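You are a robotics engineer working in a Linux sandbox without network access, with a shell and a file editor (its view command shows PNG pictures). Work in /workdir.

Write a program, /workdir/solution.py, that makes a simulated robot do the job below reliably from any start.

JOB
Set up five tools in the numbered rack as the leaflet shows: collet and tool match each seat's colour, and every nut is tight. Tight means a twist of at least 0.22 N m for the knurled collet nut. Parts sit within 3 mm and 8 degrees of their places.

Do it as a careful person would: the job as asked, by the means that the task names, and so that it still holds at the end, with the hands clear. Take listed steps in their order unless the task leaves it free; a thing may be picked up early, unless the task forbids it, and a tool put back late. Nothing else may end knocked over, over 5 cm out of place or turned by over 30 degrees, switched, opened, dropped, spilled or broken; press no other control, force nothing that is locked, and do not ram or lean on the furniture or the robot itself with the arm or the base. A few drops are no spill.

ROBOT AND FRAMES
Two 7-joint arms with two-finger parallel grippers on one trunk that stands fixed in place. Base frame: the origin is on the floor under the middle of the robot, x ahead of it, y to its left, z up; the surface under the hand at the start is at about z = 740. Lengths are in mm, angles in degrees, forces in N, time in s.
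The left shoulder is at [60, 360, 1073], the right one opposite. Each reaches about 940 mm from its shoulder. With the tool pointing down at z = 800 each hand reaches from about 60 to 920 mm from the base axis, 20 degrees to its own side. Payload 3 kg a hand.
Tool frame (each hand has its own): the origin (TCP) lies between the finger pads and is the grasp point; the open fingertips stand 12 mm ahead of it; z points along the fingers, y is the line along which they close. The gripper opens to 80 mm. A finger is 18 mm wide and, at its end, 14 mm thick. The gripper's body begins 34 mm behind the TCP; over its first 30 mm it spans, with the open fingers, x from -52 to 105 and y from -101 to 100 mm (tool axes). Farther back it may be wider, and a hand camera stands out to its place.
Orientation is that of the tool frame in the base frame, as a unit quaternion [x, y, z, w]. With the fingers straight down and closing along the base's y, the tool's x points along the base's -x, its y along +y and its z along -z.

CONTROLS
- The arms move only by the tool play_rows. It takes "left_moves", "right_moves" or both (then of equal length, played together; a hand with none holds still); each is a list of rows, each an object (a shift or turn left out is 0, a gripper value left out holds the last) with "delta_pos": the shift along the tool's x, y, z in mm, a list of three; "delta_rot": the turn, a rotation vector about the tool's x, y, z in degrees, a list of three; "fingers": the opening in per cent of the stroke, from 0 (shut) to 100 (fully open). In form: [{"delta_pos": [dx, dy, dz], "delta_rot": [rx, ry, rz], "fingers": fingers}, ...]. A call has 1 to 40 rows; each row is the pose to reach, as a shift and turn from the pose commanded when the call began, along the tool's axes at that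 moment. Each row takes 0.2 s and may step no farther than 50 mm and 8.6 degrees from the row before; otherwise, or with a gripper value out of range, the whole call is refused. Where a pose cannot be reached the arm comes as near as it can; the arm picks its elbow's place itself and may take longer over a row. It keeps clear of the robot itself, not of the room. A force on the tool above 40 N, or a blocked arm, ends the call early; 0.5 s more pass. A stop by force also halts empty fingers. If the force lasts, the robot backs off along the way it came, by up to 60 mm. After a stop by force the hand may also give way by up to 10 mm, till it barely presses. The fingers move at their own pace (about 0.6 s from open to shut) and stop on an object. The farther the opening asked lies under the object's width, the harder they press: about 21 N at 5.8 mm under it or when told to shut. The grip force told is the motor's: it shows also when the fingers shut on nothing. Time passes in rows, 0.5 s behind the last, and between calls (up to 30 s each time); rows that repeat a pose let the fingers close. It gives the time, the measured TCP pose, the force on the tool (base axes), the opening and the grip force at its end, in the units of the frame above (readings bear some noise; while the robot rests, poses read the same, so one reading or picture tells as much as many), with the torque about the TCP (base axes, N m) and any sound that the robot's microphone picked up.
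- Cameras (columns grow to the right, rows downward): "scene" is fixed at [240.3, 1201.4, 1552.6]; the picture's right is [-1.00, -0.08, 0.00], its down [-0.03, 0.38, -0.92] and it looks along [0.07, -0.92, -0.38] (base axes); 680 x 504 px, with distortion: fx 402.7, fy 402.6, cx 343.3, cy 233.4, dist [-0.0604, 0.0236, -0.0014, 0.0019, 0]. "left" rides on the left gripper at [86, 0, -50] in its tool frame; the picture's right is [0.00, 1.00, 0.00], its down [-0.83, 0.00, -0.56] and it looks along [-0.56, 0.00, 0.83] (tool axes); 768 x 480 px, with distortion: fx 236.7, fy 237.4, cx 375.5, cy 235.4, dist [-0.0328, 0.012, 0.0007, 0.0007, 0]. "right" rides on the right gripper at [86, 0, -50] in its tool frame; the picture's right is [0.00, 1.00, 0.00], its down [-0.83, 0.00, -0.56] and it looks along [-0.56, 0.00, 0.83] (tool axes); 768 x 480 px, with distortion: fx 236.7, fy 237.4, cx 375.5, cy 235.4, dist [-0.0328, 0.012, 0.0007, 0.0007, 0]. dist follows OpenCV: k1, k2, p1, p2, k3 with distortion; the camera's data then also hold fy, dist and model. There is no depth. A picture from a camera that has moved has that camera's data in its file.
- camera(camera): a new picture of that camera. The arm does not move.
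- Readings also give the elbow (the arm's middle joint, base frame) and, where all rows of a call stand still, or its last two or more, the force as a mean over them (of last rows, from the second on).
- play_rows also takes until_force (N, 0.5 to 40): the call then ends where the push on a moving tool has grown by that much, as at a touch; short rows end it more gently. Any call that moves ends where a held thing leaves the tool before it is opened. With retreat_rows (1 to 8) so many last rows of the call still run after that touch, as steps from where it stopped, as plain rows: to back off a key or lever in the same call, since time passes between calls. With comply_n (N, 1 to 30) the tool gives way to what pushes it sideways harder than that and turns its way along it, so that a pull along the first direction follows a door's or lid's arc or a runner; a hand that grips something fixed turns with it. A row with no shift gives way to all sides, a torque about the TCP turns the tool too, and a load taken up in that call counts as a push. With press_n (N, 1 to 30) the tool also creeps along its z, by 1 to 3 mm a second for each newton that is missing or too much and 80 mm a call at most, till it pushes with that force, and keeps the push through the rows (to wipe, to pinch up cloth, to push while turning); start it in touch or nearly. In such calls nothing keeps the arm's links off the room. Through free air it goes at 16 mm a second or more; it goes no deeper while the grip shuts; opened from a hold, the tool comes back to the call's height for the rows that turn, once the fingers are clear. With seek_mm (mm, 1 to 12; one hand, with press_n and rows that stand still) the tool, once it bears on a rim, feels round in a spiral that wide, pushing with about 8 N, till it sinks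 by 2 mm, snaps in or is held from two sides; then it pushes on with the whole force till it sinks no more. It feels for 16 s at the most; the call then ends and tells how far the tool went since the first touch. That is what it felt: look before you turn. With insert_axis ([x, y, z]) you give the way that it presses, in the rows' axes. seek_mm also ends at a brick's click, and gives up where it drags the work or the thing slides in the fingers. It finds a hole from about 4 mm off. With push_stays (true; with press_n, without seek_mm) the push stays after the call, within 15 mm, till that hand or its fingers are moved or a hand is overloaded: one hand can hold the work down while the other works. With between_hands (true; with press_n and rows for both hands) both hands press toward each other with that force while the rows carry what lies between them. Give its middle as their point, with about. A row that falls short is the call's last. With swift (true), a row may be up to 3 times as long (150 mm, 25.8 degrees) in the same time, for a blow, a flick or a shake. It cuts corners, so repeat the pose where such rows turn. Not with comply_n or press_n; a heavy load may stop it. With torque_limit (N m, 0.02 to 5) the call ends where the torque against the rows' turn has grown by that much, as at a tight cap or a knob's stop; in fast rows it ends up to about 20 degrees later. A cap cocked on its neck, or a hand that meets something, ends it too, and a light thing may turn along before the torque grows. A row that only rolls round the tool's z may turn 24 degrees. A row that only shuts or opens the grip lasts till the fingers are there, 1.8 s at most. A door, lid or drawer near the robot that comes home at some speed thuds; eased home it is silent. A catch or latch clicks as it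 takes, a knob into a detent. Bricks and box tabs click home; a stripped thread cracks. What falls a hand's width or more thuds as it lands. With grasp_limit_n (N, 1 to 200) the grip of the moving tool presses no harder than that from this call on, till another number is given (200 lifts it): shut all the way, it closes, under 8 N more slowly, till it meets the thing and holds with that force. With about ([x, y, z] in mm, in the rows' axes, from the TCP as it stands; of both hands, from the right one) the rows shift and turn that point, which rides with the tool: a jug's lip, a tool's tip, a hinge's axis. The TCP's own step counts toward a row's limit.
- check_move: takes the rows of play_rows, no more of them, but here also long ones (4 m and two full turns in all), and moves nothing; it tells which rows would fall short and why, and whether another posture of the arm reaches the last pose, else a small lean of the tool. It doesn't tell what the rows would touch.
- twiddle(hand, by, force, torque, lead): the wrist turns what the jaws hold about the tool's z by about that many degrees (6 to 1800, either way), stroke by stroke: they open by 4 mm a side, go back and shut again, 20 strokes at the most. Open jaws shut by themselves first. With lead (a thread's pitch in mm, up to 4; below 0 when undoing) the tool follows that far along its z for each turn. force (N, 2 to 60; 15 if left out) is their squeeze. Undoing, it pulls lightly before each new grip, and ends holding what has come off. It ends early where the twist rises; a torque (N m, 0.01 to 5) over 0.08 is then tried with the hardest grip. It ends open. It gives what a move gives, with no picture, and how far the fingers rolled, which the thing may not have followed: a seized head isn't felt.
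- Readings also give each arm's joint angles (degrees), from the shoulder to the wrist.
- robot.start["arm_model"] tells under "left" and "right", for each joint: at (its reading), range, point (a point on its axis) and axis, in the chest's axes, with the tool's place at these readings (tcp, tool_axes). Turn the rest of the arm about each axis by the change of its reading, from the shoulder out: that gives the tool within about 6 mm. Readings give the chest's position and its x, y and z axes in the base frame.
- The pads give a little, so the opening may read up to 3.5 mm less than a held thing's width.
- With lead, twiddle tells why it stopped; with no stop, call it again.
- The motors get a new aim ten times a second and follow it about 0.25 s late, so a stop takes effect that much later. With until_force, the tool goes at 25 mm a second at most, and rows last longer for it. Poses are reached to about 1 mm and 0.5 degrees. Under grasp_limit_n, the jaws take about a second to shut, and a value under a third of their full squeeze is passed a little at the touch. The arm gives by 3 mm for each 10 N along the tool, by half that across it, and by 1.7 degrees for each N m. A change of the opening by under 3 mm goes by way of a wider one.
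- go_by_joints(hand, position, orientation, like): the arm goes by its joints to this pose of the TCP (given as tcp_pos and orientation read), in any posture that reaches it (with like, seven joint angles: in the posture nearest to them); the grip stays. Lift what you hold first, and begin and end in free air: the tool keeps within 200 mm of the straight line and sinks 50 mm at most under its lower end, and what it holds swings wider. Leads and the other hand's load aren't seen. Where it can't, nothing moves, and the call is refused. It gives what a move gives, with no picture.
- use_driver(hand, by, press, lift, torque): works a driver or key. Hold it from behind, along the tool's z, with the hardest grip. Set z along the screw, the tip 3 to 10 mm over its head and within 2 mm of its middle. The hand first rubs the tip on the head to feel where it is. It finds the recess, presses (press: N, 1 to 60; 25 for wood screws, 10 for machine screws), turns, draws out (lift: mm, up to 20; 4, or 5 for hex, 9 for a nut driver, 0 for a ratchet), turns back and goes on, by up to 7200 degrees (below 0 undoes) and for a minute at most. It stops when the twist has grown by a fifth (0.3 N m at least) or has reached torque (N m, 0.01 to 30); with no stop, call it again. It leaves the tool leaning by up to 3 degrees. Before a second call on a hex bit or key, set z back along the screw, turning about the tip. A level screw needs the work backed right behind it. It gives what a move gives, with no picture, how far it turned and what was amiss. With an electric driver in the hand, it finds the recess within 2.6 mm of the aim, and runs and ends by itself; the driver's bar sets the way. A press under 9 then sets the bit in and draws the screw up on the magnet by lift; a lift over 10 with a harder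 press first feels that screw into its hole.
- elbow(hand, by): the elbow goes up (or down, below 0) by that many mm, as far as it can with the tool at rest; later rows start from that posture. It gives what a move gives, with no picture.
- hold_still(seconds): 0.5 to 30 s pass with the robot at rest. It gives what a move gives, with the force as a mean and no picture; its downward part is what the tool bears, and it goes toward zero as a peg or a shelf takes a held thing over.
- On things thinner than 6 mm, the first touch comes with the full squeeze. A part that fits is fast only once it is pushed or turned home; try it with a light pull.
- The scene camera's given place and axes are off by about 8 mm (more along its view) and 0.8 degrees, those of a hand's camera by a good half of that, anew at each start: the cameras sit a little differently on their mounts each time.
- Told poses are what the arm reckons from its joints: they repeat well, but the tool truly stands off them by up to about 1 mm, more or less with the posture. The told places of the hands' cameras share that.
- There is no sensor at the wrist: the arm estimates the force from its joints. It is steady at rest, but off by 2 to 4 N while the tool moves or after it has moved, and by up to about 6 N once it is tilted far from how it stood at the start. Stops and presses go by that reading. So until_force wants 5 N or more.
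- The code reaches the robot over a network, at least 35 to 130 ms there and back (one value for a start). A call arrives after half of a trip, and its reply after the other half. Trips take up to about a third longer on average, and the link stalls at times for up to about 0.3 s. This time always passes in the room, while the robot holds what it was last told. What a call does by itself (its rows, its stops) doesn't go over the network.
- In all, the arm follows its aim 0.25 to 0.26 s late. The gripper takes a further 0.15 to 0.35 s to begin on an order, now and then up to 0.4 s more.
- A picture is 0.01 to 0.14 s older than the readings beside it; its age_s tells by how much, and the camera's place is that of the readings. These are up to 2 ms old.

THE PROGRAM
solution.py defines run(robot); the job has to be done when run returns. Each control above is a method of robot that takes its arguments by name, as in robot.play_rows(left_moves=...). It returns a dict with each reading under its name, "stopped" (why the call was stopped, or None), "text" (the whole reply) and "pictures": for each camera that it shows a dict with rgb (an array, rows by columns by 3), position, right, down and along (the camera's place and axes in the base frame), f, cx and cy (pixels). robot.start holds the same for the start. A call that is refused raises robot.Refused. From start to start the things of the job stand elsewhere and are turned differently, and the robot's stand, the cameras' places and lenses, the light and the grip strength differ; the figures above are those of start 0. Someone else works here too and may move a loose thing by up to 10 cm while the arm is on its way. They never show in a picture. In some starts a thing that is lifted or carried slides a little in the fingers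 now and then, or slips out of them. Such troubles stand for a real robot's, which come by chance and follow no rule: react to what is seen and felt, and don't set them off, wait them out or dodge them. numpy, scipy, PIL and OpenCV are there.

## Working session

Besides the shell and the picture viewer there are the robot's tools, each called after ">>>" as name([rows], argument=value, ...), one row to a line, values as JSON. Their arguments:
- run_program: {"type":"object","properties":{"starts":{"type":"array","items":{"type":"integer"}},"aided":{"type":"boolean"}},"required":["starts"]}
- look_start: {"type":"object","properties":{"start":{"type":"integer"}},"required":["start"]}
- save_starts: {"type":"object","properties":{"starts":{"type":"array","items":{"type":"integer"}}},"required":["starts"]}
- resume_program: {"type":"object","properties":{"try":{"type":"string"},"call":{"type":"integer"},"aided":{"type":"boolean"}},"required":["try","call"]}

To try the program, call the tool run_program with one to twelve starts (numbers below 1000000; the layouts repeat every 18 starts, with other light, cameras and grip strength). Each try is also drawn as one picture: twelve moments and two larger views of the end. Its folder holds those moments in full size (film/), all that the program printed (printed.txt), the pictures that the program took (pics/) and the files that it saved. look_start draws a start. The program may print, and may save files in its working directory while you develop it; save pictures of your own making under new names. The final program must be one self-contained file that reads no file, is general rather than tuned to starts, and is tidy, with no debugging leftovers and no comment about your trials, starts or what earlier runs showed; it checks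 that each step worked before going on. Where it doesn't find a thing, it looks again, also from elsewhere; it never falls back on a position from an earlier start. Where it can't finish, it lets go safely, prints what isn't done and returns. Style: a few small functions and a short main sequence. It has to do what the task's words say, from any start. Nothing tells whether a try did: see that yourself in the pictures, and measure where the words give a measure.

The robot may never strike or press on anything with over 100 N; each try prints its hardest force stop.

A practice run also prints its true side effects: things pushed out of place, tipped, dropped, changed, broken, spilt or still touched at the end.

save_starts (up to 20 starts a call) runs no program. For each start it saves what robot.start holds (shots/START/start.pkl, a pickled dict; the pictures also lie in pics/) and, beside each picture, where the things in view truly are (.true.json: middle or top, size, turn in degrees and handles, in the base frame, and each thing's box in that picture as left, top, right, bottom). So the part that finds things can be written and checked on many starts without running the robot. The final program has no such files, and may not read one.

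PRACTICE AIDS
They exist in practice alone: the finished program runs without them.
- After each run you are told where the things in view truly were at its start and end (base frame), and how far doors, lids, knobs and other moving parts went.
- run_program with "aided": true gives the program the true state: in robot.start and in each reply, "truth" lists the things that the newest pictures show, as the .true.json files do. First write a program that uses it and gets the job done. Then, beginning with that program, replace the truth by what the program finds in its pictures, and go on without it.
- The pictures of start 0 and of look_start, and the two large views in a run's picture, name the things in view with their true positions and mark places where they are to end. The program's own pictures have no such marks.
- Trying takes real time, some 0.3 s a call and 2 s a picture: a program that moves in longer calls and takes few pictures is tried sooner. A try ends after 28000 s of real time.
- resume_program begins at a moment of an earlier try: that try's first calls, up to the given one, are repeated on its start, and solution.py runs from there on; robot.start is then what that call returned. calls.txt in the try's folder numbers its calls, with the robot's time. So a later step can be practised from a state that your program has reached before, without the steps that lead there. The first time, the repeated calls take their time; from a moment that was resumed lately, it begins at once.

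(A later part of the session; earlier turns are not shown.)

```bash
cd /workdir; cat src/f_arm.py src/g_plan.py
```

```text
# ---------------------------------------------------------------- the arms

class Failed(Exception):
    """A step did not work."""


def box(xs, ys, zs, step):
    """Points on the faces of a box."""
    sides = zip((xs, ys, zs), (step, step, 2 * step))
    points = lattice(*(np.linspace(low, high, (high - low) // gap + 2) for (low, high), gap in sides))
    points[1:-1, 1:-1, 1:-1] = np.nan
    return points[~np.isnan(points[..., 0])]


CAMERA = np.array([86.0, 0, -50])
FINGER = np.vstack([box((-9, 9), (0, 14), (-2, 12), 5), box((-9, 9), (0, 21), (-14, -2), 7), box((-10, 10), (0, 27), (-34, -14), 7)])
PALM = np.vstack([box((-20, 20), (-102, 102), (-103, -34), 8), box((-52, -20), (-16, 16), (-76, -42), 8),
                  box((70, 108), (-16, 16), (-80, -44), 8), box((20, 80), (-16, 16), (-110, -70), 9),
                  box((-30, 30), (40, 96), (-150, -103), 14), *(circle(46 + z / 20, 16) - z * Z for z in range(105, 330, 22))])
KNUCKLE = np.vstack([circle(58 * np.sin(a), int(1 + 14 * np.sin(a))) - 58 * np.cos(a) * Z for a in (0, 0.4, 0.8, 1.3)])


def fingers(gap):
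    return [(FINGER + gap / 2 * Y) * [1, side, 1] for side in (1, -1)]


@dataclass
class Pose:
    """The place and the axes of a hand, or many of them."""
    place: np.ndarray
    axes: np.ndarray

    def __add__(self, shift):
        return Pose(self.place + shift, self.axes)

    def __getitem__(self, index):
        return Pose(self.place[index], self.axes[index])

    def at(self, points):
        return self.place[..., None, :] + points @ self.axes.mT

    def outside(self, held):
        return replace(held, middle=self.place + self.axes @ held.middle, axis=self.axes @ held.axis)

    def inside(self, part):
        return replace(part, middle=(part.middle - self.place) @ self.axes, axis=part.axis @ self.axes)

    def angle(self, other):
        return norm(rotvec(self.axes.mT @ other.axes))


def joined(*poses):
    return Pose(np.vstack([pose.place for pose in poses]), np.vstack([pose.axes.reshape(-1, 3, 3) for pose in poses]))


def paced(path, step):
    """A path cut into rows of at most a step each; a fast one begins and ends gently."""
    effort = np.maximum(norm(np.diff(path.place, axis=0)) / step, path[1:].angle(path[:-1]) / min(8, step / 2))
    effort = np.r_[0, np.cumsum(effort + 1e-6)]
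    count = int(effort[-1]) + (3 if step > 10 else 1)
    rows = np.minimum(np.minimum(np.arange(count), np.arange(count)[::-1]) + 1, 3 if step > 10 else 1)
    times = np.cumsum(rows) / rows.sum() * effort[-1]
    places = np.column_stack([np.interp(times, effort, column) for column in path.place.T])
    return Pose(places, Slerp(effort, Rotation.from_matrix(path.axes))(times).as_matrix())


class Chain:
    """An arm's joints."""

    def __init__(self, start, side):
        model, chest, origin = start["arm_model"][side], np.array(start["chest axes"]), start["chest position"]
        self.zero, (self.low, self.high) = np.array(model["at"]), np.array(model["range"]).T
        self.points, self.axes = model["point"] @ chest + origin, unit(model["axis"] @ chest)
        self.tool = Pose(model["tcp"] @ chest + origin, Rotation.from_matrix((model["tool_axes"] @ chest).T).as_matrix())

    def forward(self, joints):
        """The hand's poses in many postures, and a point on each joint's axis and that axis."""
        spin, shift, points, axes = np.tile(np.eye(3), (len(joints), 1, 1)), 0, [], []
        for point, axis, angles in zip(self.points, self.axes, (joints - self.zero).T):
            points.append(spin @ point + shift)
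            axes.append(spin @ axis)
            spin = spin @ turn(axis, angles)
            shift = points[-1] - spin @ point
        return Pose(spin @ self.tool.place + shift, spin @ self.tool.axes), points, axes

    def forearm(self, joints):
        """Points on the underside of the forearm and the wrist, which bulge toward the other arm, in many postures."""
        _, points, axes = self.forward(joints)
        back, inward = unit(points[3] - points[5]), axes[5] * -np.sign(self.axes[5, 1] * self.points[0, 1])
        middles = [points[5] + b * back + i * inward for b, i in ((0, 0), (0, 40), (0, 78), (65, 78), (130, 55), (195, 15), (260, 0))]
        return np.hstack([middle[:, None] + KNUCKLE for middle in middles])

    def solve(self, poses):
        """The postures for many poses, and how awkward each is: without end where the pose is out of reach."""
        joints = np.tile([0.0, 10, 0, 110, 0, 60, 0], (len(poses.place), 1))
        joints[:, 0] = np.degrees(np.arctan2(*(poses.place - self.points[0]).T[1::-1]))
        for done in np.linspace(0, 1, 36):
            reached, points, axes = self.forward(joints)
            slopes = np.dstack([np.cross(axes, reached.place - points) / 300, axes]).transpose(1, 2, 0)
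            error = np.c_[(poses.place - reached.place) / 300, np.radians(rotvec(poses.axes @ reached.axes.mT))]
            relax = np.radians(joints) * [0, 0, -0.4, 0, -0.1, 0, 0] * (done < 0.7)
            wanted = error[..., None] - slopes @ relax[..., None]
            change = relax + (slopes.mT @ np.linalg.solve(slopes @ slopes.mT + 2e-3 * np.eye(6), wanted))[..., 0]
            change *= np.eye(7)[6] if done < 0.05 else 0.3 / np.maximum(abs(change).max(1, keepdims=True), 0.3)
            joints += np.degrees(change)
            joints[:, :6] = joints[:, :6].clip(self.low[:6] + 6, self.high[:6] - 6)
        middle = (self.low + self.high) / 2
        joints[:, 6] = (joints[:, 6] - middle[6] + 180) % 360 + middle[6] - 180
        room = np.minimum(self.high - joints, joints - self.low - [0, 0, 0, 30, 0, 0, 0]).min(1)
        cost = (joints[:, 2] / 60) ** 2 + (joints[:, 4] / 90) ** 2 + (1 - room / 20).clip(0)
        return joints, np.where((norm(error) < 3e-3) & (room > 4), cost, np.inf)


class Arm:
    """One arm with its gripper and its camera."""

    def __init__(self, robot, side, bench):
        self.robot, self.side, self.bench = robot, side, bench
        self.sign = 1 if side == "left" else -1
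        self.chain = Chain(robot.start, side)
        self.mount, self.eye, self.gain = np.zeros(6), CAMERA, None
        self.held = None  # the part in the fingers, in the tool frame
        self.other, self.parked = None, False
        self.wariness = 0  # how much higher it travels after it has met something unforeseen
        self.read(robot.start)
        self.aim = self.pose

    def read(self, reply):
        place, turned, joints, self.gap = (reply[f"{self.side}_{name}"]
                                           for name in ("tcp_pos", "orientation", "joint angles", "finger_gap"))
        self.pose, self.joints = Pose(np.array(place, float), Rotation.from_quat(turned).as_matrix()), np.array(joints)

    def play(self, rows, aim, **limits):
        """Play rows that lead to an aim. Tells why the hand did not get there, if it did not."""
        reply = self.robot.play_rows(**{f"{self.side}_moves": rows}, **limits)
        self.read(reply)
        short = norm(self.pose.place - aim.place) > 3 or self.pose.angle(aim) > 2
        stop = reply["stopped"] or next((name for name in reply if short and "out of reach" in name), "")
        self.aim = self.pose if stop else aim
        if self.held and (self.gap < 1.5 or "left the tool" in stop):
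            self.lose()
        return stop

    def lose(self):
        lost, self.held = self.pose.outside(self.held), None
        self.bench.last_seen = lost.middle
        self.follow(self.aim + 10 * Z, 5, gap=2 * lost.shape.radii.max() + 11)
        raise Failed(f"the {lost.shape.name} slipped out of the fingers")

    def follow(self, path, step, gap=None, **limits):
        path = paced(joined(self.aim, path), step)
        opening = {} if gap is None else {"fingers": min(gap / 0.8, 100)}
        for first in range(0, len(path.place), 40):
            poses, start = path[first:first + 40], self.aim
            shifts, turns = (poses.place - start.place) @ start.axes, rotvec(start.axes.T @ poses.axes)
            rows = [{"delta_pos": s, "delta_rot": t, **opening} for s, t in zip(shifts.tolist(), turns.tolist())]
            if stop := self.play(rows, poses[-1], **limits):
                return stop
        return ""

    def move(self, path, step=25, gap=None):
        """Move through free air; the next move then makes up for what this one was off."""
        if stop := self.follow(path, step, gap):
            raise Failed(stop)
        self.aim = self.pose

    def feel(self, pose, step=2.5, force=6):
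        """Move slowly where the hand may meet something. Tells whether it did."""
        return bool(self.follow(pose, step, until_force=force))

    def set_gap(self, gap):
        return self.play([{"fingers": min(gap / 0.8, 100)}], self.aim)

    def roll(self, degrees, step, **limits):
        angles = np.linspace(0, degrees, int(abs(degrees) / step) + 2)[1:].tolist()
        aim = Pose(self.aim.place, self.aim.axes @ turn(Z, degrees))
        return self.play([{"delta_rot": [0, 0, angle]} for angle in angles], aim, **limits)

    def wrist_roll(self):
        """How far the hand is rolled from the middle of its wrist's range."""
        chain = self.chain
        return np.sign(chain.axes[6] @ chain.tool.axes[:, 2]) * (self.joints[6] - (chain.low[6] + chain.high[6]) / 2)

    def lifts(self, poses, margin, gap=None):
        """How far poses have to rise for the arm and its load to clear everything by a margin."""
        load = [self.held.cloud()[::5]] if self.held else []
        relief = grown(self.bench.relief().clip(TABLE + 40), margin) + margin
        hand = joined(poses).at(np.vstack([PALM, *fingers(gap or self.gap), *load]))
        forearm = self.chain.forearm(self.chain.solve(joined(poses))[0])
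        return depth_into(relief, np.hstack([hand, forearm])).clip(0).reshape(poses.place.shape[:-1])

    def raised(self, pose, lift):
        """A pose lifted, and drawn in as far as the arm's length asks for."""
        poses = joined(*(pose + lift * Z + pull * unit(self.chain.points[0] - pose.place) for pull in range(0, 130, 4)))
        return poses[(self.chain.solve(poses)[1] < np.inf).argmax()]

    def way_to(self, goal, joints):
        """The way that turns all joints evenly; a load is carried low and over the open bench if the arm reaches that."""
        even = self.chain.forward(np.linspace(self.joints, joints, 61)[1:])[0]
        for way in self.bench.open_ways(self.aim.place, goal.place)[[0, 2, 5, 12, 30]] if self.held else []:
            path = Pose(way, even.axes)
            if self.chain.solve(path + self.lifts(path, 24)[:, None] * Z)[1].max() < np.inf:
                return path
        return even

    def go(self, goal, gap=None):
        """Go up, across and down to a pose, or as near above it as there is ample room."""
        if not self.other.parked and not self.parked_at(goal):
            self.other.park()
        self.parked = False
        self.back_out()
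        if lift := self.lifts(self.aim, 8):
            self.move(self.raised(self.aim, lift + 5), 15)
        above = self.raised(goal, self.lifts(goal, 10, gap))
        joints = self.chain.solve(joined(above))[0][0]
        near = norm(above.place - self.aim.place) < 130 and above.angle(self.aim) < 40
        path = paced(joined(self.aim, above), 10) if near else self.way_to(above, joints)
        path += ndimage.maximum_filter1d(self.lifts(path, 10 if near else 24, gap), 3)[:, None] * Z + self.wariness * Z
        stop = self.follow(joined(path[:-1], above), 35 if self.held else 48, gap)
        if "out of reach" in stop:
            self.go_by_joints(self.raised(above, 70), joints)
            stop = self.follow(above, 25, gap)
        if stop:
            self.wariness = min(self.wariness + 20, 60)
            self.feel(self.raised(self.aim, 50), 5, 20)
            raise Failed(stop)
        self.aim = self.pose

    def back_out(self):
        """Draw the fingers and their load out from under whatever may be right above them."""
        points = self.aim.at(np.vstack(fingers(self.gap) + ([self.held.cloud()[::5]] if self.held else [])))
        if (shift := self.bench.way_out(points)).any():
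            self.feel(joined(self.aim + 4 * Z, self.aim + 4 * Z + shift), 5, 15)

    def go_by_joints(self, goal, joints):
        self.follow(self.raised(self.aim, 70), 25)
        try:
            self.read(self.robot.go_by_joints(hand=self.side, position=goal.place.tolist(), like=joints.tolist(),
                                              orientation=Rotation.from_matrix(goal.axes).as_quat().tolist()))
        except self.robot.Refused as refusal:
            raise Failed(f"the {self.side} arm finds no way") from refusal
        self.aim = self.pose

    def parked_at(self, pose):
        return norm(pose.place - [330, 520 * self.sign, 1050]) < 1

    def park(self):
        self.go(Pose(np.array([330.0, 520 * self.sign, 1050]), down()))
        self.parked = True

    def picture(self):
        gripper = [self.pose.at(points) for points in (np.array([[20, 0, -30]]), *fingers(self.gap))]
        return {**self.robot.camera(camera=self.side)["pictures"][self.side], "gripper": gripper}

    def view(self, picture=None):
        view = View(picture or self.picture(), self.mount, self.gain)
        view.unmask(*view.picture["gripper"])
        return view

    def look_at(self, point, like, height=115, offsets=(-45, 45)):
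        """Views down onto a point from places along the tool's y, with the hand turned much like a given pose."""
        axes = np.array([down(yaw, pitch) for yaw in range(0, 360, 15) for pitch in (8, 20, 34)])
        stations = [Pose(point + height * Z + axes @ (offset * Y - self.eye), axes) for offset in offsets]
        lifts = np.max([self.lifts(poses, 14) for poses in stations], 0)
        stations = [poses + lifts[:, None] * Z for poses in stations]
        costs = stations[0].angle(like) / 30 + lifts / 30 + np.max([self.chain.solve(poses)[1] for poses in stations], 0)
        if costs.min() == np.inf:
            raise Failed(f"the {self.side} hand can't look at {point.round()}")
        views = []
        for pose in sorted((poses[costs.argmin()] for poses in stations), key=lambda pose: norm(pose.place - self.aim.place)):
            self.go(pose)
            views.append(self.view())
        return views


# ---------------------------------------------------------------- choosing how to take a part

NOSE, NOSE_WIDTH = 45, 24.5  # how far from its middle a holder is taken, and how thick it is there


@dataclass(eq=False)
class Grip:
    held: Part  # in the tool frame
    width: float
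    cost: float = 0.0
    level: bool = False  # whether it takes a lying part as if that lay level
    play: float = 11.0  # how much wider than the part the fingers open


def pinch(shape, height, lean, width, cost=0.0, shallow=False):
    """A grip across a part's axis with the fingers leaning from it; a shallow one keeps them off the bench under it."""
    axis, across = turn(Y, -lean) @ -Z, turn(Y, -lean) @ X * np.sign(lean)
    overhang = shallow * max(0, (FINGER @ across).max() - width / 2 + 2)
    return Grip(Part(shape, overhang * across - height * axis, axis), width, cost + abs(lean) / 30, shallow)


def grips(shape):
    """The grips with which a part can be put into its place."""
    if shape is HOLDER:
        return [pinch(shape, NOSE, lean, NOSE_WIDTH) for lean in range(-90, 1, 10)]
    tool = shape in TOOLS.values()
    bite, width = (7.5, 33) if shape is NUT else (26, 2 * shape.radii.max()) if tool else (10, 18.4)
    lying = () if shape is NUT else (60, 70, 80, 90) if tool else (45, 55, 65)
    return ([pinch(shape, shape.half - bite + (FINGER @ turn(Y, -lean) @ Z).max(), lean, width, abs(lean - 1) / 30)
             for lean in range(-60, 51, 10)]
            + [pinch(shape, 13, side * lean, width, 5 - lean / 30, True) for side in (1, -1) for lean in lying])


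def spare_grips(shape):
    """Further grips, with which a part can be taken to a better spot: across it, or from end to end of it or its flange."""
    if shape is HOLDER:
        return ([Grip(Part(shape, 28.7 * Z - 15.5 * axis, axis), 18, 3, True) for axis in (Y, -Y)]
                + [pinch(shape, height, side * lean, width, cost) for side in (1, -1) for lean in range(60, 121, 15)
                   for height, width, cost in ((14, 45.5, 0), (-6, 30, 0.5), (-14, 28, 1))])
    radius = shape.radii.max()
    return ([Grip(Part(shape, (reach - radius) * Z, axis), 2 * shape.half, reach / 3, True)
             for reach in np.array([14, 17]) + radius / 5 for axis in (Y, -Y) if shape.half < 20]
            + [pinch(shape, (80 - lean) / 9, side * lean, 2 * radius, 1, True) for side in (1, -1) for lean in range(45, 136, 15)])


def odd_grips(shape):
    """Grips for a part in a tight spot. It may lie askew between the fingers, which turn it as they close."""
    heights = {HOLDER: (-10, 14), NUT: (0,)}.get(shape, np.array([-0.35, 0.1, 0.45]) * shape.half)
    for height, lean, skew in itertools.product(heights, (63, 68, 78, 90, 105, 120, 130, 137), range(0, 360, 15)):
        axis, below = turn(Y, -lean) @ turn(X, skew) @ -Z, turn(Y, -lean) @ X
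        held = Part(shape, max(0, (FINGER @ below).max() - shape.radii.max() + 2) * below - height * axis, axis)
        cloud = held.cloud()
        between = cloud[(abs(cloud[:, 0]) < 10) & (cloud[:, 2] < 14), 1]
        width = 0.9 * min(2 * shape.radii.max(), 26)
        if np.ptp(between) < 77:
            held.middle -= (between.min() + between.max()) / 2 * Y
            yield Grip(held, width, 8 * abs(axis[1]) * norm(axis[::2]) + np.ptp(between) / 20, shape is not HOLDER,
                       min(np.ptp(between) + 11, 80) - width)


def levelled(part):
    """A part that lies a little aslant as it would lie if it were tipped level."""
    if abs(part.axis[2]) > 0.35:
        return part
    axis, radius = unit(part.axis * [1, 1, 0]), part.shape.radii.max()
    return replace(part, middle=part.middle + radius * part.axis[2] * axis + (radius - part.shape.depth(part.axis)) * Z, axis=axis)


def hand_poses(held, part):
    """The poses of the hand, spun round a part's axis, in which what it holds is where the part is."""
    level = np.cross(part.axis, Z) + 1e-4 * Y
    axes = frames(part.axis, level).T @ turn(Z, np.arange(0, 360, 10)) @ frames(held.axis, Y + 1e-4 * X)
    return Pose(part.middle - axes @ held.middle, axes)


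def crowding(poses, gap, reliefs):
    """The cost of how near the hand comes to other things: without end where it would touch them."""
    def touches(chosen, maps):
        return (depth_into(maps[0], chosen.at(PALM)) > 0) | (depth_into(maps[1], chosen.at(np.vstack(fingers(gap)))) > 0)

    rolls = abs(poses.axes[:, 2, 1])
    costs = np.where((rolls < 0.52) & (poses.axes[:, 2, 2] < 0.1), 6 * rolls, np.inf)
    for back, chosen in ((0, True), (15, rolls > 0.1), (35, rolls > 0.1)):
        chosen = chosen & (costs < np.inf)
        costs[chosen] += np.where(touches((poses + back * upward(poses))[chosen], reliefs[0]), np.inf, 0)
    close = costs < np.inf
    for maps, cost in zip(reliefs[1:], (0.5, 1.0, 2.0)):
        close[close] = touches(poses[close], maps)
        costs[close] += cost
    return costs


def upward(poses):
    """The way up that keeps a part midway between the fingers."""
    return unit(Z - poses.axes[..., 2:, 1] * poses.axes[..., 1])


def best_poses(arms, ways, parts):
    """For each arm and grip, the cost and the pose of the best way to have the hand at one of some parts."""
    bench = arms[0].bench
    maps = [bench.relief(parts), bench.relief(parts, under_rack=parts[0].middle[2] < TABLE + 20)]
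    reliefs = [[grown(relief, margin) + np.where(relief > TABLE, rise, min(rise, 1.5)) for relief in maps]
               for margin, rise in ((2, 1), (12, 3), (6, 3), (4, 2))]
    options = [joined(*(hand_poses(grip.held, levelled(part) if grip.level else part) for part in parts)) for grip in ways]
    tight = np.concatenate([crowding(poses, grip.width + grip.play, reliefs) for grip, poses in zip(ways, options)])
    poses, found = joined(*options)[tight < np.inf], []
    for fumble in bench.fumbles if len(poses.place) else []:
        tight[tight < np.inf] += (norm(poses.place - fumble.place) < 15) * (2 + 2 * (poses.angle(fumble) < 15))
    for arm in arms:
        costs = tight.copy()
        if len(poses.place):
            joints, reach = arm.chain.solve(poses)
            reach = np.maximum(reach, arm.chain.solve(poses + 60 * Z)[1])
            reach += np.interp(depth_into(reliefs[1][0], arm.chain.forearm(joints)), [-25, 0], [0, 2], right=np.inf)
            costs[tight < np.inf] += reach + poses.angle(arm.pose) / (90 if len(arms) == 1 else 600)
        found += [(row.min(), poses[row.argmin()]) for row, poses in zip(costs.reshape(len(ways), -1), options)]
    return found


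@dataclass
class Plan:
    cost: float
    arm: Arm
    part: Part
    grip: Grip
    pose: Pose
    ways: list
    goals: list


def best_plan(arms, parts, ways, goals):
    """The best way to take one of some parts to one of some goals; its cost is without end if there is none."""
    plans = [Plan(grip.cost + cost + 0.3 * arm.parked, arm, part, grip, pose, ways, goals) for part in parts
             for (arm, grip), (cost, pose) in zip(itertools.product(arms, ways), best_poses(arms, ways, [part]))]
    plans = sorted(plans, key=lambda plan: plan.cost)[:100]
    likely = [grip for grip in ways if any(plan.grip is grip for plan in plans)]
    puts = dict(zip(itertools.product(arms, likely), best_poses(arms, likely, goals)))
    return min((replace(plan, cost=plan.cost + puts[plan.arm, plan.grip][0]) for plan in plans), key=lambda plan: plan.cost)


def best_route(arms, parts, goal):
    """The best plan toward a goal: straight there, or to a spot from which that is easy, or else to any free spot."""
    shape, bench = goal.shape, arms[0].bench
    direct = best_plan(arms, parts, grips(shape), [goal])
    if direct.cost < (6 if shape is HOLDER else np.inf):
        return direct
    places = free_places(bench, shape, 90)
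    costs = [best_plan(arms, [place], grips(shape), [goal]).cost for place in places]
    handy = [place for place, cost in zip(places, costs) if cost <= min(costs) + 1]
    relay = best_plan(arms, parts, spare_grips(shape), handy)
    if direct.cost < relay.cost + 3:
        return direct
    for goals in (handy, places + free_places(bench, shape, 112)):
        if relay.cost == np.inf:
            relay = best_plan(arms, parts, [*spare_grips(shape), *odd_grips(shape)], goals)
    return relay


def free_places(bench, shape, tilt):
    """Ways to put a part down at a tilt on a free spot that both hands reach."""
    room = ndimage.distance_transform_edt(bench.relief() <= TABLE) * Bench.CELL
    merit = room.clip(0, 60 + shape.half) - norm(Bench.GRID - [430, 0, TABLE]) / 6
    spot = Bench.GRID[np.unravel_index(merit.argmax(), merit.shape)]
    axes = circle(np.sin(np.radians(tilt)), 8 if tilt else 1) + np.cos(np.radians(tilt)) * Z
    return [Part(shape, spot + shape.depth(axis) * Z, axis) for axis in axes]
```

```bash
cd /workdir; cat src/h_look.py src/i_job.py
```

```text
# ---------------------------------------------------------------- looking round

SHAPES = [HOLDER, NUT, *COLLETS.values(), *TOOLS.values()]
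SURE = 0.6  # the credit from which a part is plain to see


def shoot(arm, stations):
    """Pictures from stations: the camera's place, and the hand's yaw and pitch."""
    pictures = []
    for eye, yaw, pitch in stations:
        axes = down(yaw * arm.sign, pitch)
        arm.go(Pose(eye - axes @ CAMERA, axes), gap=80)
        pictures.append(arm.picture())
    return pictures


def sweep(arm, shift=0):
    """Pictures of an arm's half of the bench."""
    places = [(450, 150), (450, 370), (450, 590), (740, 590), (740, 370), (740, 150)]
    stations = [(np.array([x, y * arm.sign, 1040]) + shift, -80, 15) for x, y in places]
    return shoot(arm, stations + [(np.array([600, 300 * arm.sign, 1040]) + shift, 0, 10)])


def survey(arms, bench):
    """Find the rack, tune the cameras on it and map the bench. Tells the colours of the seats."""
    pictures = {arm: sweep(arm) for arm in arms}
    for shift in (-70 * Z, 60 * X, None):
        views = [View(picture, arm.mount, colour_gain(pictures[arm])) for arm in arms for picture in pictures[arm]]
        score, rack = find_rack(views)
        print("rack", score, rack)  # DEV
        if score > 1:
            break
        if shift is None:
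            raise Failed("the rack is not to be seen")
        pictures = {arm: pictures[arm] + sweep(arm, shift) for arm in arms}
    colours, racks, views = read_labels(views, rack), [], []
    for arm in arms[::-1]:
        near = rack.at(np.array([-33, arm.sign * 80, 0]))
        stations = [([0, 0, 220], -80, 10), ([-100, 0, 160], 0, 0), ([50, 0, 180], 0, 30), ([0, 0, 220], 70, 10)]
        arm.gain = colour_gain(pictures[arm])
        pictures[arm] += shoot(arm, [(near + offset, yaw, pitch) for offset, yaw, pitch in stations])
        own = [View(picture, arm.mount, arm.gain) for picture in pictures[arm]]
        arm.mount, rack = calibrate(own, find_rack(own[-4:], rack)[1], colours)
        arm.eye = (own[-1].eye - arm.pose.place) @ arm.pose.axes
        print("calibrated", arm.side, arm.mount, rack, colours, calibrate.info)  # DEV
        racks, views = racks + [rack], views + [arm.view(picture) for picture in pictures[arm]]
    bench.rack = Fixture(np.mean([rack.top for rack in racks], 0), np.mean([rack.yaw for rack in racks]))
    bench.note_fixtures(views)
    arm = nearest(arms, bench.stand.top)
    views += map(arm.view, shoot(arm, [(bench.stand.top + [x, 150 * arm.sign, 190], -90, 0) for x in (-90, 0, 90)]))
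    note_parts(bench, views, SHAPES, bench.area(), fallen=False)
    bench.note_clutter(views)
    return colours


def note_parts(bench, views, shapes, area, fallen):
    """Replace what is known of some kinds of loose parts in an area by what the views show there."""
    found = [part for part in bench.loose
             if part.shape not in shapes or not all((area[0] < part.middle[:2]) & (part.middle[:2] < area[1]))]
    for shape in shapes:
        if shape in TOOLS.values():
            found += search(shape, views, bench, around(bench.stand.top, 130), TABLE + 4, (0,))
        if fallen or shape is HOLDER:
            levels = (TABLE, bench.stand.top[2], RACK_TOP) if fallen else (TABLE,)
            found += [part for level in levels for part in search(shape, views, bench, area, level, shape.rests)]
        if shape is not HOLDER and 0 in shape.rests:
            found += search(shape, views, bench, area, TABLE, (0,))
    bench.loose = distinct([part for part in found if not bench.rules_out(part)], bench)
    for part in bench.loose:
        bench.clutter[norm(Bench.GRID[..., :2] - part.middle[:2]) < part.shape.half + 22] = TABLE
    print("parts", *(f"\n   {p.shape.name} {p.middle} {p.axis} {p.score:.2f}" for p in bench.loose if p.shape in shapes))  # DEV


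def nearest(arms, point):
    """The arm that best reaches a point."""
    return min(arms, key=lambda arm: max(norm(arm.chain.points[0] - point), 740) + 10 * arm.parked)


def around(point, reach):
    return point[:2] - reach, point[:2] + reach


def hunt(arms, bench, shape):
    """Look for the parts of a kind near where one was last seen and, unless all are then plain to see, all over the bench."""
    spot, bench.last_seen, views = bench.last_seen, None, []
    if spot is not None:
        arm = nearest(arms, spot)
        middle = np.r_[spot[:2].clip([400, -560], [700, 560]), 1000]
        stations = [([-70, 0, 0], 0, 8), ([70, 0, 0], 0, 25), ([30, -60, 0], -70, 15), ([30, 60, 0], -70, 15)]
        views += map(arm.view, shoot(arm, [(middle + offset, yaw, pitch) for offset, yaw, pitch in stations]))
        note_parts(bench, views, [shape], around(spot, 170), fallen=True)
    if sum(bench.credit(part) > SURE for part in bench.loose if part.shape is shape) < bench.lacks(shape):
        shift = RANDOM.uniform([-50, -60, -60], [20, 60, 0])
        views += [arm.view(picture) for arm in arms for picture in sweep(arm, shift)]
        bench.note_fixtures(views)
        note_parts(bench, views, [shape], bench.area(), fallen=True)
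        bench.note_clutter(views)


def inspect(arm, part, like):
    """Look closely at a loose part; tells where it is."""
    bench, tall = arm.bench, part.shape is HOLDER
    views = arm.look_at(part.at(part.shape.mark[1]), like, 150 if tall else 125)
    seen = refit(part, bench.best_views(views, part.at(part.shape.mark[1])) or views)
    print(f"inspect {part.shape.name} {seen.middle} {seen.axis} {seen.score:.2f} moved {seen.middle - part.middle}", TRUE(arm, seen))  # DEV
    bench.loose.remove(part)
    if bench.rules_out(seen):
        bench.doubt(part)
        raise Failed(f"the {part.shape.name} is not where it was seen")
    bench.loose.append(seen)
    return seen


def check_hold(arm):
    """Look at how a holder has swung in the fingers. Tells whether that differs from what was known."""
    held, pose, view = arm.held, arm.pose, arm.view()
    if held.shape is not HOLDER:
        print(f"hold {held.shape.name} 0 gap {arm.gap}", TRUE(arm, pose.outside(held)))  # DEV
        return False
    axes = (turn(Y, np.arange(-12, 97, 2)) @ -Z)[:, None]
    middles = lattice([-4, -2, 0, 2], [0], -NOSE - np.arange(-2, 13, 2)).reshape(-1, 3) @ frames(axes[:, 0], np.cross(axes[:, 0], Y))
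    middles, axes = middles.reshape(-1, 3), np.broadcast_to(axes, middles.shape).reshape(-1, 3)
    scores = likeness(HOLDER, [view], pose.at(middles), axes @ pose.axes.T)
    weights = (scores - scores.max() + 0.03).clip(0) * (axes @ axes[scores.argmax()] > 0.99)
    arm.held = Part(HOLDER, weights @ middles / weights.sum(), unit(weights @ axes))
    print(f"hold holder {scores.max():.2f} lean {LEAN(held):.1f} {LEAN(arm.held):.1f} {arm.held.at(NOSE)} gap {arm.gap}", TRUE(arm, pose.outside(arm.held)))  # DEV
    return norm(arm.held.at(-HOLDER.half) - held.at(-HOLDER.half)) > 4


def find_slots(view, holder):
    """Where the middle of a holder that stands in a seat is, and the yaw of its slots, from a view down onto it."""
    def light(points):
        return view.log_colour(view.pixels(points + 24.5 * Z)).mean(-1)

    middles = holder.middle + lattice(*[np.linspace(-4, 4, 33)] * 2, [0]).reshape(-1, 3)
    rings = light(middles[:, None, None] + np.array([circle(radius, 60) for radius in np.arange(21, 24.1, 0.5)]))
    middle = middles[(rings[:, 3:] - rings[:, :-3]).clip(0, 0.7).mean(2).max(1).argmax()]
    yaws = np.arange(0, 180, 0.5)
    strips = lattice([-11.5, -10, 10, 11.5, -7, -5.5, -2, 2, 5.5, 7], np.r_[-20.5:-17:1, 17.5:21:1], [0])[:, :, 0]
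    strips = light(middle + strips @ turn(Z, yaws).mT[:, None]).mean(2)
    contrast = ndimage.gaussian_filter1d(strips[:, 4:].mean(1) - strips[:, :4].mean(1), 4, mode="wrap")
    print("slot", middle - holder.middle, yaws[contrast.argmax()], contrast.max())  # DEV
    return middle, yaws[contrast.argmax()]


def shows_in_place(arm, part):
    """Whether the hand that has just left a part plainly sees it in its place."""
    seen = centred(part, [arm.view()], lattice([-1.5, 0, 1.5], [-1.5, 0, 1.5], range(-3, 10, 2)).reshape(-1, 3))
    print(f"there {part.shape.name} {seen.score:.2f}", TRUE(arm, part))  # DEV
    return seen.score > 0.55


# ---------------------------------------------------------------- handling the parts

TIGHT = 0.22  # N m
TIP = FINGER[:, 2].max()


def reach_for(plan, taken):
    """Bring the open fingers round a part. Those that close along a part that lies aslant first tip it level."""
    arm, part, pose, gap = plan.arm, plan.part, plan.pose, plan.grip.width + plan.grip.play
    tipping = (part.axis[2] - taken.axis[2]) * (pose.place[2] - TABLE) * (0.1 * Z - taken.axis) * (part.shape is HOLDER)
    entry = pose + arm.bench.way_out(pose.at(np.vstack(fingers(gap)))) + tipping
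    arm.go(entry + 40 * upward(pose), gap)
    arm.move(entry + max(arm.aim.place[2] - pose.place[2] - 25, 30) * upward(pose), 12)
    met = arm.feel(entry, 5, 8)
    if norm(arm.pose.place - entry.place) < 4 and norm(entry.place - pose.place) > 1:
        met = arm.feel(pose, 3, 15)
    if met and norm(arm.pose.place - pose.place) > 4:
        withdraw(arm)
        raise Failed(f"the hand met something on its way to the {part.shape.name}")
    if plan.grip.level and part.shape.radii.max() < 7:  # a thin part is taken right off what it lies on
        arm.feel(pose + -5 * Z, 0.6, 6)
        arm.move(arm.pose + 0.8 * Z, 2)


def take(plan):
    """Grip a part and lift it clear."""
    arm, part, pose, grip = plan.arm, plan.part, plan.pose, plan.grip
    taken = levelled(part) if grip.level and grip.held.axis[1] else part
    reach_for(plan, taken)
    if arm.set_gap(0):
        arm.move(arm.pose + Z, 2)
        arm.set_gap(0)
    print(f"take {part.shape.name} {arm.side} width {grip.width:.0f}+{grip.play:.0f} gap {arm.gap} lean {LEAN(grip.held):.0f} skew {grip.held.axis[1]:.2f} cost {plan.cost:.1f} off {(arm.pose.place - pose.place) @ pose.axes} z {pose.axes[:, 2]} q {arm.joints}")  # DEV
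    if not 0.85 * grip.width - 1.1 < arm.gap < 1.09 * grip.width + 0.7 * max(grip.play - Grip.play, 0):
        let_go(arm, grip.width)
        arm.bench.doubt(part)
        raise Failed(f"the fingers did not get hold of the {part.shape.name}")
    arm.bench.loose.remove(part)
    arm.held = (pose + pose.axes @ ((arm.pose.place - pose.place) @ pose.axes * [1, 0, 1])).inside(taken)
    if part.shape is not HOLDER or part.axis[2] < 0.5:
        arm.back_out()
    arm.feel(arm.aim + 18 * Z, 5, 20)
    if grip.width == NOSE_WIDTH:
        rear_up(arm)
    else:
        arm.move(arm.raised(arm.aim, 40), 15)


def rear_up(arm):
    """Lift a holder by its nose, swinging it about its far end till the hand stands straight above it."""
    start, end = arm.aim, arm.aim.outside(arm.held).at(-HOLDER.half)
    pitch = np.degrees(np.arcsin(start.axes[2, 0]))
    swings = turn(start.axes[:, 1], np.linspace(0, -max(pitch, 0), 6))
    arc = Pose(end + swings @ (start.place - end), swings @ start.axes)
    arm.move(joined(arc, arm.raised(arc[-1], 70)), 15)


def withdraw(arm):
    arm.back_out()
    arm.move(arm.raised(arm.aim + 25 * upward(arm.aim), 20), 12)


def let_go(arm, width=0):
    arm.held = None
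    arm.set_gap(max(arm.gap, width) + Grip.play)
    withdraw(arm)


def placing(arm, *choices):
    """The best pose of the hand for putting what it holds at a goal, from the first choice of goals that allows one."""
    for goals in choices:
        cost, pose = best_poses([arm], [Grip(arm.held, arm.gap)], [goal.above(2) for goal in goals])[0]
        if cost < np.inf:
            return pose + -2 * Z
    raise Failed(f"the {arm.held.shape.name} can't be put there as it lies in the fingers")


def put_down(arm, *choices):
    pose = placing(arm, *choices)
    arm.go(pose + 20 * Z)
    arm.feel(pose + 12 * Z, 5, 10)
    arm.feel(pose + Z, 2)
    part = pose.outside(arm.held)
    arm.bench.loose.append(part)
    if part.shape is not HOLDER:
        arm.bench.last_seen = part.middle
    let_go(arm)


def fetch(arms, bench, goal):
    """Pick up a part for a goal, by way of a better spot if need be. Tells which arm holds it."""
    shape = goal.shape
    for _ in range(7):
        parts = [part for part in bench.loose if part.shape is shape]
        if bench.last_seen is not None or not parts:
            hunt(arms, bench, shape)
            continue
        parts = [part for part in parts if bench.credit(part) > max(map(bench.credit, parts)) - 0.15]
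        plan = best_route(arms, parts, goal)
        if plan.cost == np.inf:
            dislodge(arms, bench, max(parts, key=bench.credit))
            continue
        plan = best_plan([plan.arm], [inspect(plan.arm, plan.part, plan.pose)], plan.ways, plan.goals)
        if plan.cost < np.inf:
            bench.fumbles.append(plan.pose)
            take(plan)
            bench.fumbles.pop()
            if goal in plan.goals:
                return plan.arm
            put_down(plan.arm, plan.goals)
    raise Failed(f"no {shape.name} could be picked up")


def insert(arm, part):
    """Lower the part in the hand to where it slides or is turned into its place, feeling round if it meets a rim."""
    fit, heavy = part.shape.fit, part.shape is HOLDER
    for reach in (1, 2, 3):
        for _ in range(3):
            pose = placing(arm, *([part.above(max(fit.rest, 2.5) + drop)] for drop in (0, 4, 8)))
            depth = fit.rim - (pose.outside(arm.held).middle - part.middle)[2]
            arm.go(pose + (depth + 14) * Z)
            if not (heavy and check_hold(arm)):
                break
        nudges = lattice(range(-reach, reach + 1), np.arange(1 - reach, reach) * 0.9, [0]).reshape(-1, 3)
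        for nudge in sorted(nudges, key=norm)[:9 * reach] @ upright(pose).T * (5 if heavy else 1.3):
            arm.move(pose + nudge + (depth + 8) * Z, 10)
            arm.feel(pose + nudge, 4 if depth > 40 else 2.5, 9 if heavy else 6)
            print(f"insert {part.shape.name} nudge {nudge} off {arm.pose.place - pose.place} gap {arm.gap} q {arm.joints}")  # DEV
            if arm.pose.place[2] - pose.place[2] < fit.slack:
                arm.bench.seated.append(part)
                return let_go(arm)
            arm.move(pose + nudge + (depth + 10) * Z, 10)
    raise Failed(f"the {part.shape.name} does not go in")


def upright(pose):
    """The axes of a hand once it is stood with its fingers straight down."""
    return frames(-Z, np.cross(Z, pose.axes[:, 1])).T


def feel_top(arm, part, lowest, yaw=None):
    """How far above a seated part's top the fingertips meet something; None if they get down to a lowest height."""
    pose = Pose(part.at(part.shape.half + TIP), upright(arm.aim) if yaw is None else down(yaw))
    arm.go(pose + (22 if yaw is None else 50) * Z, gap=20 if part.shape is NUT else 1)
    met = arm.feel(pose + lowest * Z, 4 if yaw is None else 2, 7)
    height = arm.pose.place[2] - pose.place[2]
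    print(f"top {met} {arm.pose.place - pose.place}")  # DEV
    arm.move(pose + (height + 20) * Z, 12)
    return height if met else None


def stands_proud(arms, part):
    return feel_top(nearest(arms, part.middle), part, 1 if part.shape is NUT else 2.5) is not None


def settle(arms, bench, part):
    """Feel whether a part is at its seat, easing it down if it hangs above it. If it isn't, it counts as lost."""
    arm = nearest(arms, part.middle)
    for yaw in (0, 90, 45, -45, 0):
        height = feel_top(arm, part, -6, yaw * -arm.sign)
        if height is None:
            break
        if height < part.shape.fit.rest + 3:
            return True
        arm.set_gap(60)
        arm.feel(arm.aim + -38 * Z, 4)
        arm.set_gap(0)
        print(f"ease {arm.gap}")  # DEV
        let_go(arm, 2 * part.shape.radii.max())
    bench.unseat(part)
    return False


def turn_onto_keys(arms, bench, holder):
    """Turn a holder that stands on its seat's keys till its slots take them."""
    standing = holder.above(HOLDER.fit.rest)
    arm, pose = nearest(arms, holder.at(52)), Pose(standing.at(52), down(bench.rack.yaw))
    for nudge in np.vstack([np.zeros((2, 3)), circle(1.0, 4)]):
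        middle, yaw = find_slots(arm.look_at(standing.at(HOLDER.half), pose, 115, (0,))[0], standing)
        twist = (yaw - bench.rack.yaw + 120) % 180 - 120
        start, end = pose + (middle - standing.middle), Pose(pose.place + nudge, turn(Z, -twist) @ pose.axes)
        arm.go(start + 30 * Z, gap=68)
        arm.feel(start, 5, 8)
        arm.set_gap(0)
        if not 20 < arm.gap < 30:
            let_go(arm, NOSE_WIDTH)
            bench.unseat(holder)
            raise Failed("the holder is not in its seat")
        arm.follow(joined(start + 4 * Z, end + 4 * Z), 12)
        arm.feel(end + -(HOLDER.fit.rest + 1) * Z, 2, 9)
        print(f"turned gap {arm.gap} off {arm.pose.place - end.place}")  # DEV
        let_go(arm)
        if not stands_proud(arms, holder):
            return
    raise Failed("the holder does not drop onto the keys")


def stroke(arm, place, torque):
    """Wind the wrist back, grip a nut and turn it. Tells how far it went and whether it held against a torque."""
    arm.set_gap(46)
    arm.roll(-140 - arm.wrist_roll(), 23)
    arm.move(Pose(place, frames(-Z, arm.aim.axes[:, 0]).T), 10)
    arm.set_gap(0)
    if not 29 < arm.gap < 37:
        arm.bench.unseat(arm.bench.stack(place)[-1])
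        raise Failed("the nut is not on its holder")
    start = arm.pose
    stop = arm.roll(280, 12, torque_limit=torque)
    turned = (rotvec(start.axes.T @ arm.pose.axes)[2] + 30) % 360 - 30
    print(f"stroke gap {arm.gap} turned {turned:.0f} off {arm.pose.place - place} {stop and stop[:110]} q {arm.joints}")  # DEV
    return turned, "torque" in stop


def tighten(arms, nut):
    """Screw a nut down till it twice holds against more than the twist asked for, then as hard as the fingers can."""
    arm, pose = nearest(arms, nut.middle), Pose(nut.at(NUT.half + 7.8), down(60))
    arm.go(pose + 50 * Z, gap=46)
    arm.move(pose + 22 * Z, 12)
    arm.feel(pose, 4)
    total = holds = 0
    try:
        for _ in range(12):
            turned, held = stroke(arm, pose.place, TIGHT + 0.03)
            total, holds = total + turned, held * (1 + holds * (turned < 70))
            if holds == 2:
                arm.roll(45, 4)
                break
    finally:
        let_go(arm, 35)
    if holds < 2 or (total < 600 and stands_proud(arms, nut)):
        raise Failed("the nut does not come home tight")


# ---------------------------------------------------------------- the steps of the leaflet

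def place_of(shape, seat):
    return Part(shape, seat + shape.fit.home * Z, Z)


def bring(arms, bench, part):
    """Bring a part to its seat, unless one that was lost above the seat has fallen into place."""
    if bench.last_seen is not None and norm((bench.last_seen - part.middle)[:2]) < 45:
        bench.seated.append(part)
        bench.last_seen = None
        if settle(arms, bench, part):
            return
    arm = fetch(arms, bench, part.above(part.shape.fit.rest or 10))
    if part.shape is HOLDER:
        check_hold(arm)
    insert(arm, part)
    if not part.shape.fit.rest and (not shows_in_place(arm, part) or stands_proud(arms, part)):
        if not settle(arms, bench, part):
            raise Failed(f"the {part.shape.name} is not in its place")


def fit_part(arms, bench, shape, seat):
    if all(part.shape is not shape for part in bench.stack(seat)):
        bring(arms, bench, place_of(shape, seat))
    elif not settle(arms, bench, bench.stack(seat)[-1]):
        raise Failed(f"the {shape.name} is not in its place")
    if shape is HOLDER:
        turn_onto_keys(arms, bench, bench.stack(seat)[-1])
    if shape is NUT:
        tighten(arms, bench.stack(seat)[-1])


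def empty_hands(arms, bench):
    """Put down on a free spot whatever a hand still holds."""
    for arm in 2 * arms:
        if arm.held:
            tilts = (0, 90, 60, 30) if arm.held.shape.half < 20 else (90, 60, 30)
            with contextlib.suppress(Failed):
                put_down(arm, *(free_places(bench, arm.held.shape, tilt) for tilt in tilts))


def persist(arms, bench, shape, seat, colour):
    """Try to fit a part till it has worked."""
    for tries_left in reversed(range(10)):
        try:
            CHECKPOINT(shape, arms, bench, seat, colour)  # DEV
            return fit_part(arms, bench, shape, seat)
        except Failed as failure:
            print(f"{colour} seat: {failure}")
            empty_hands(arms, bench)
            if not tries_left:
                raise


def run(robot):
    bench = Bench()
    arms = left, right = Arm(robot, "left", bench), Arm(robot, "right", bench)
    left.other, right.other = right, left
    try:
        colours = survey(arms, bench)
        for shapes in (dict.fromkeys(colours, HOLDER), COLLETS, TOOLS, dict.fromkeys(colours, NUT)):
            for seat, colour in reversed(list(zip(bench.rack.at(SEATS), colours))):
                persist(arms, bench, shapes[colour], seat, colour)
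        print("All five tools are set up and their nuts are tight.")
    except Failed as failure:
        print(f"Not done: {failure}. Still to fit:", ", ".join(f"{bench.lacks(s)} x {s.name}" for s in SHAPES if bench.lacks(s)))
    for arm in arms:
        with contextlib.suppress(Failed):
            arm.park()
```

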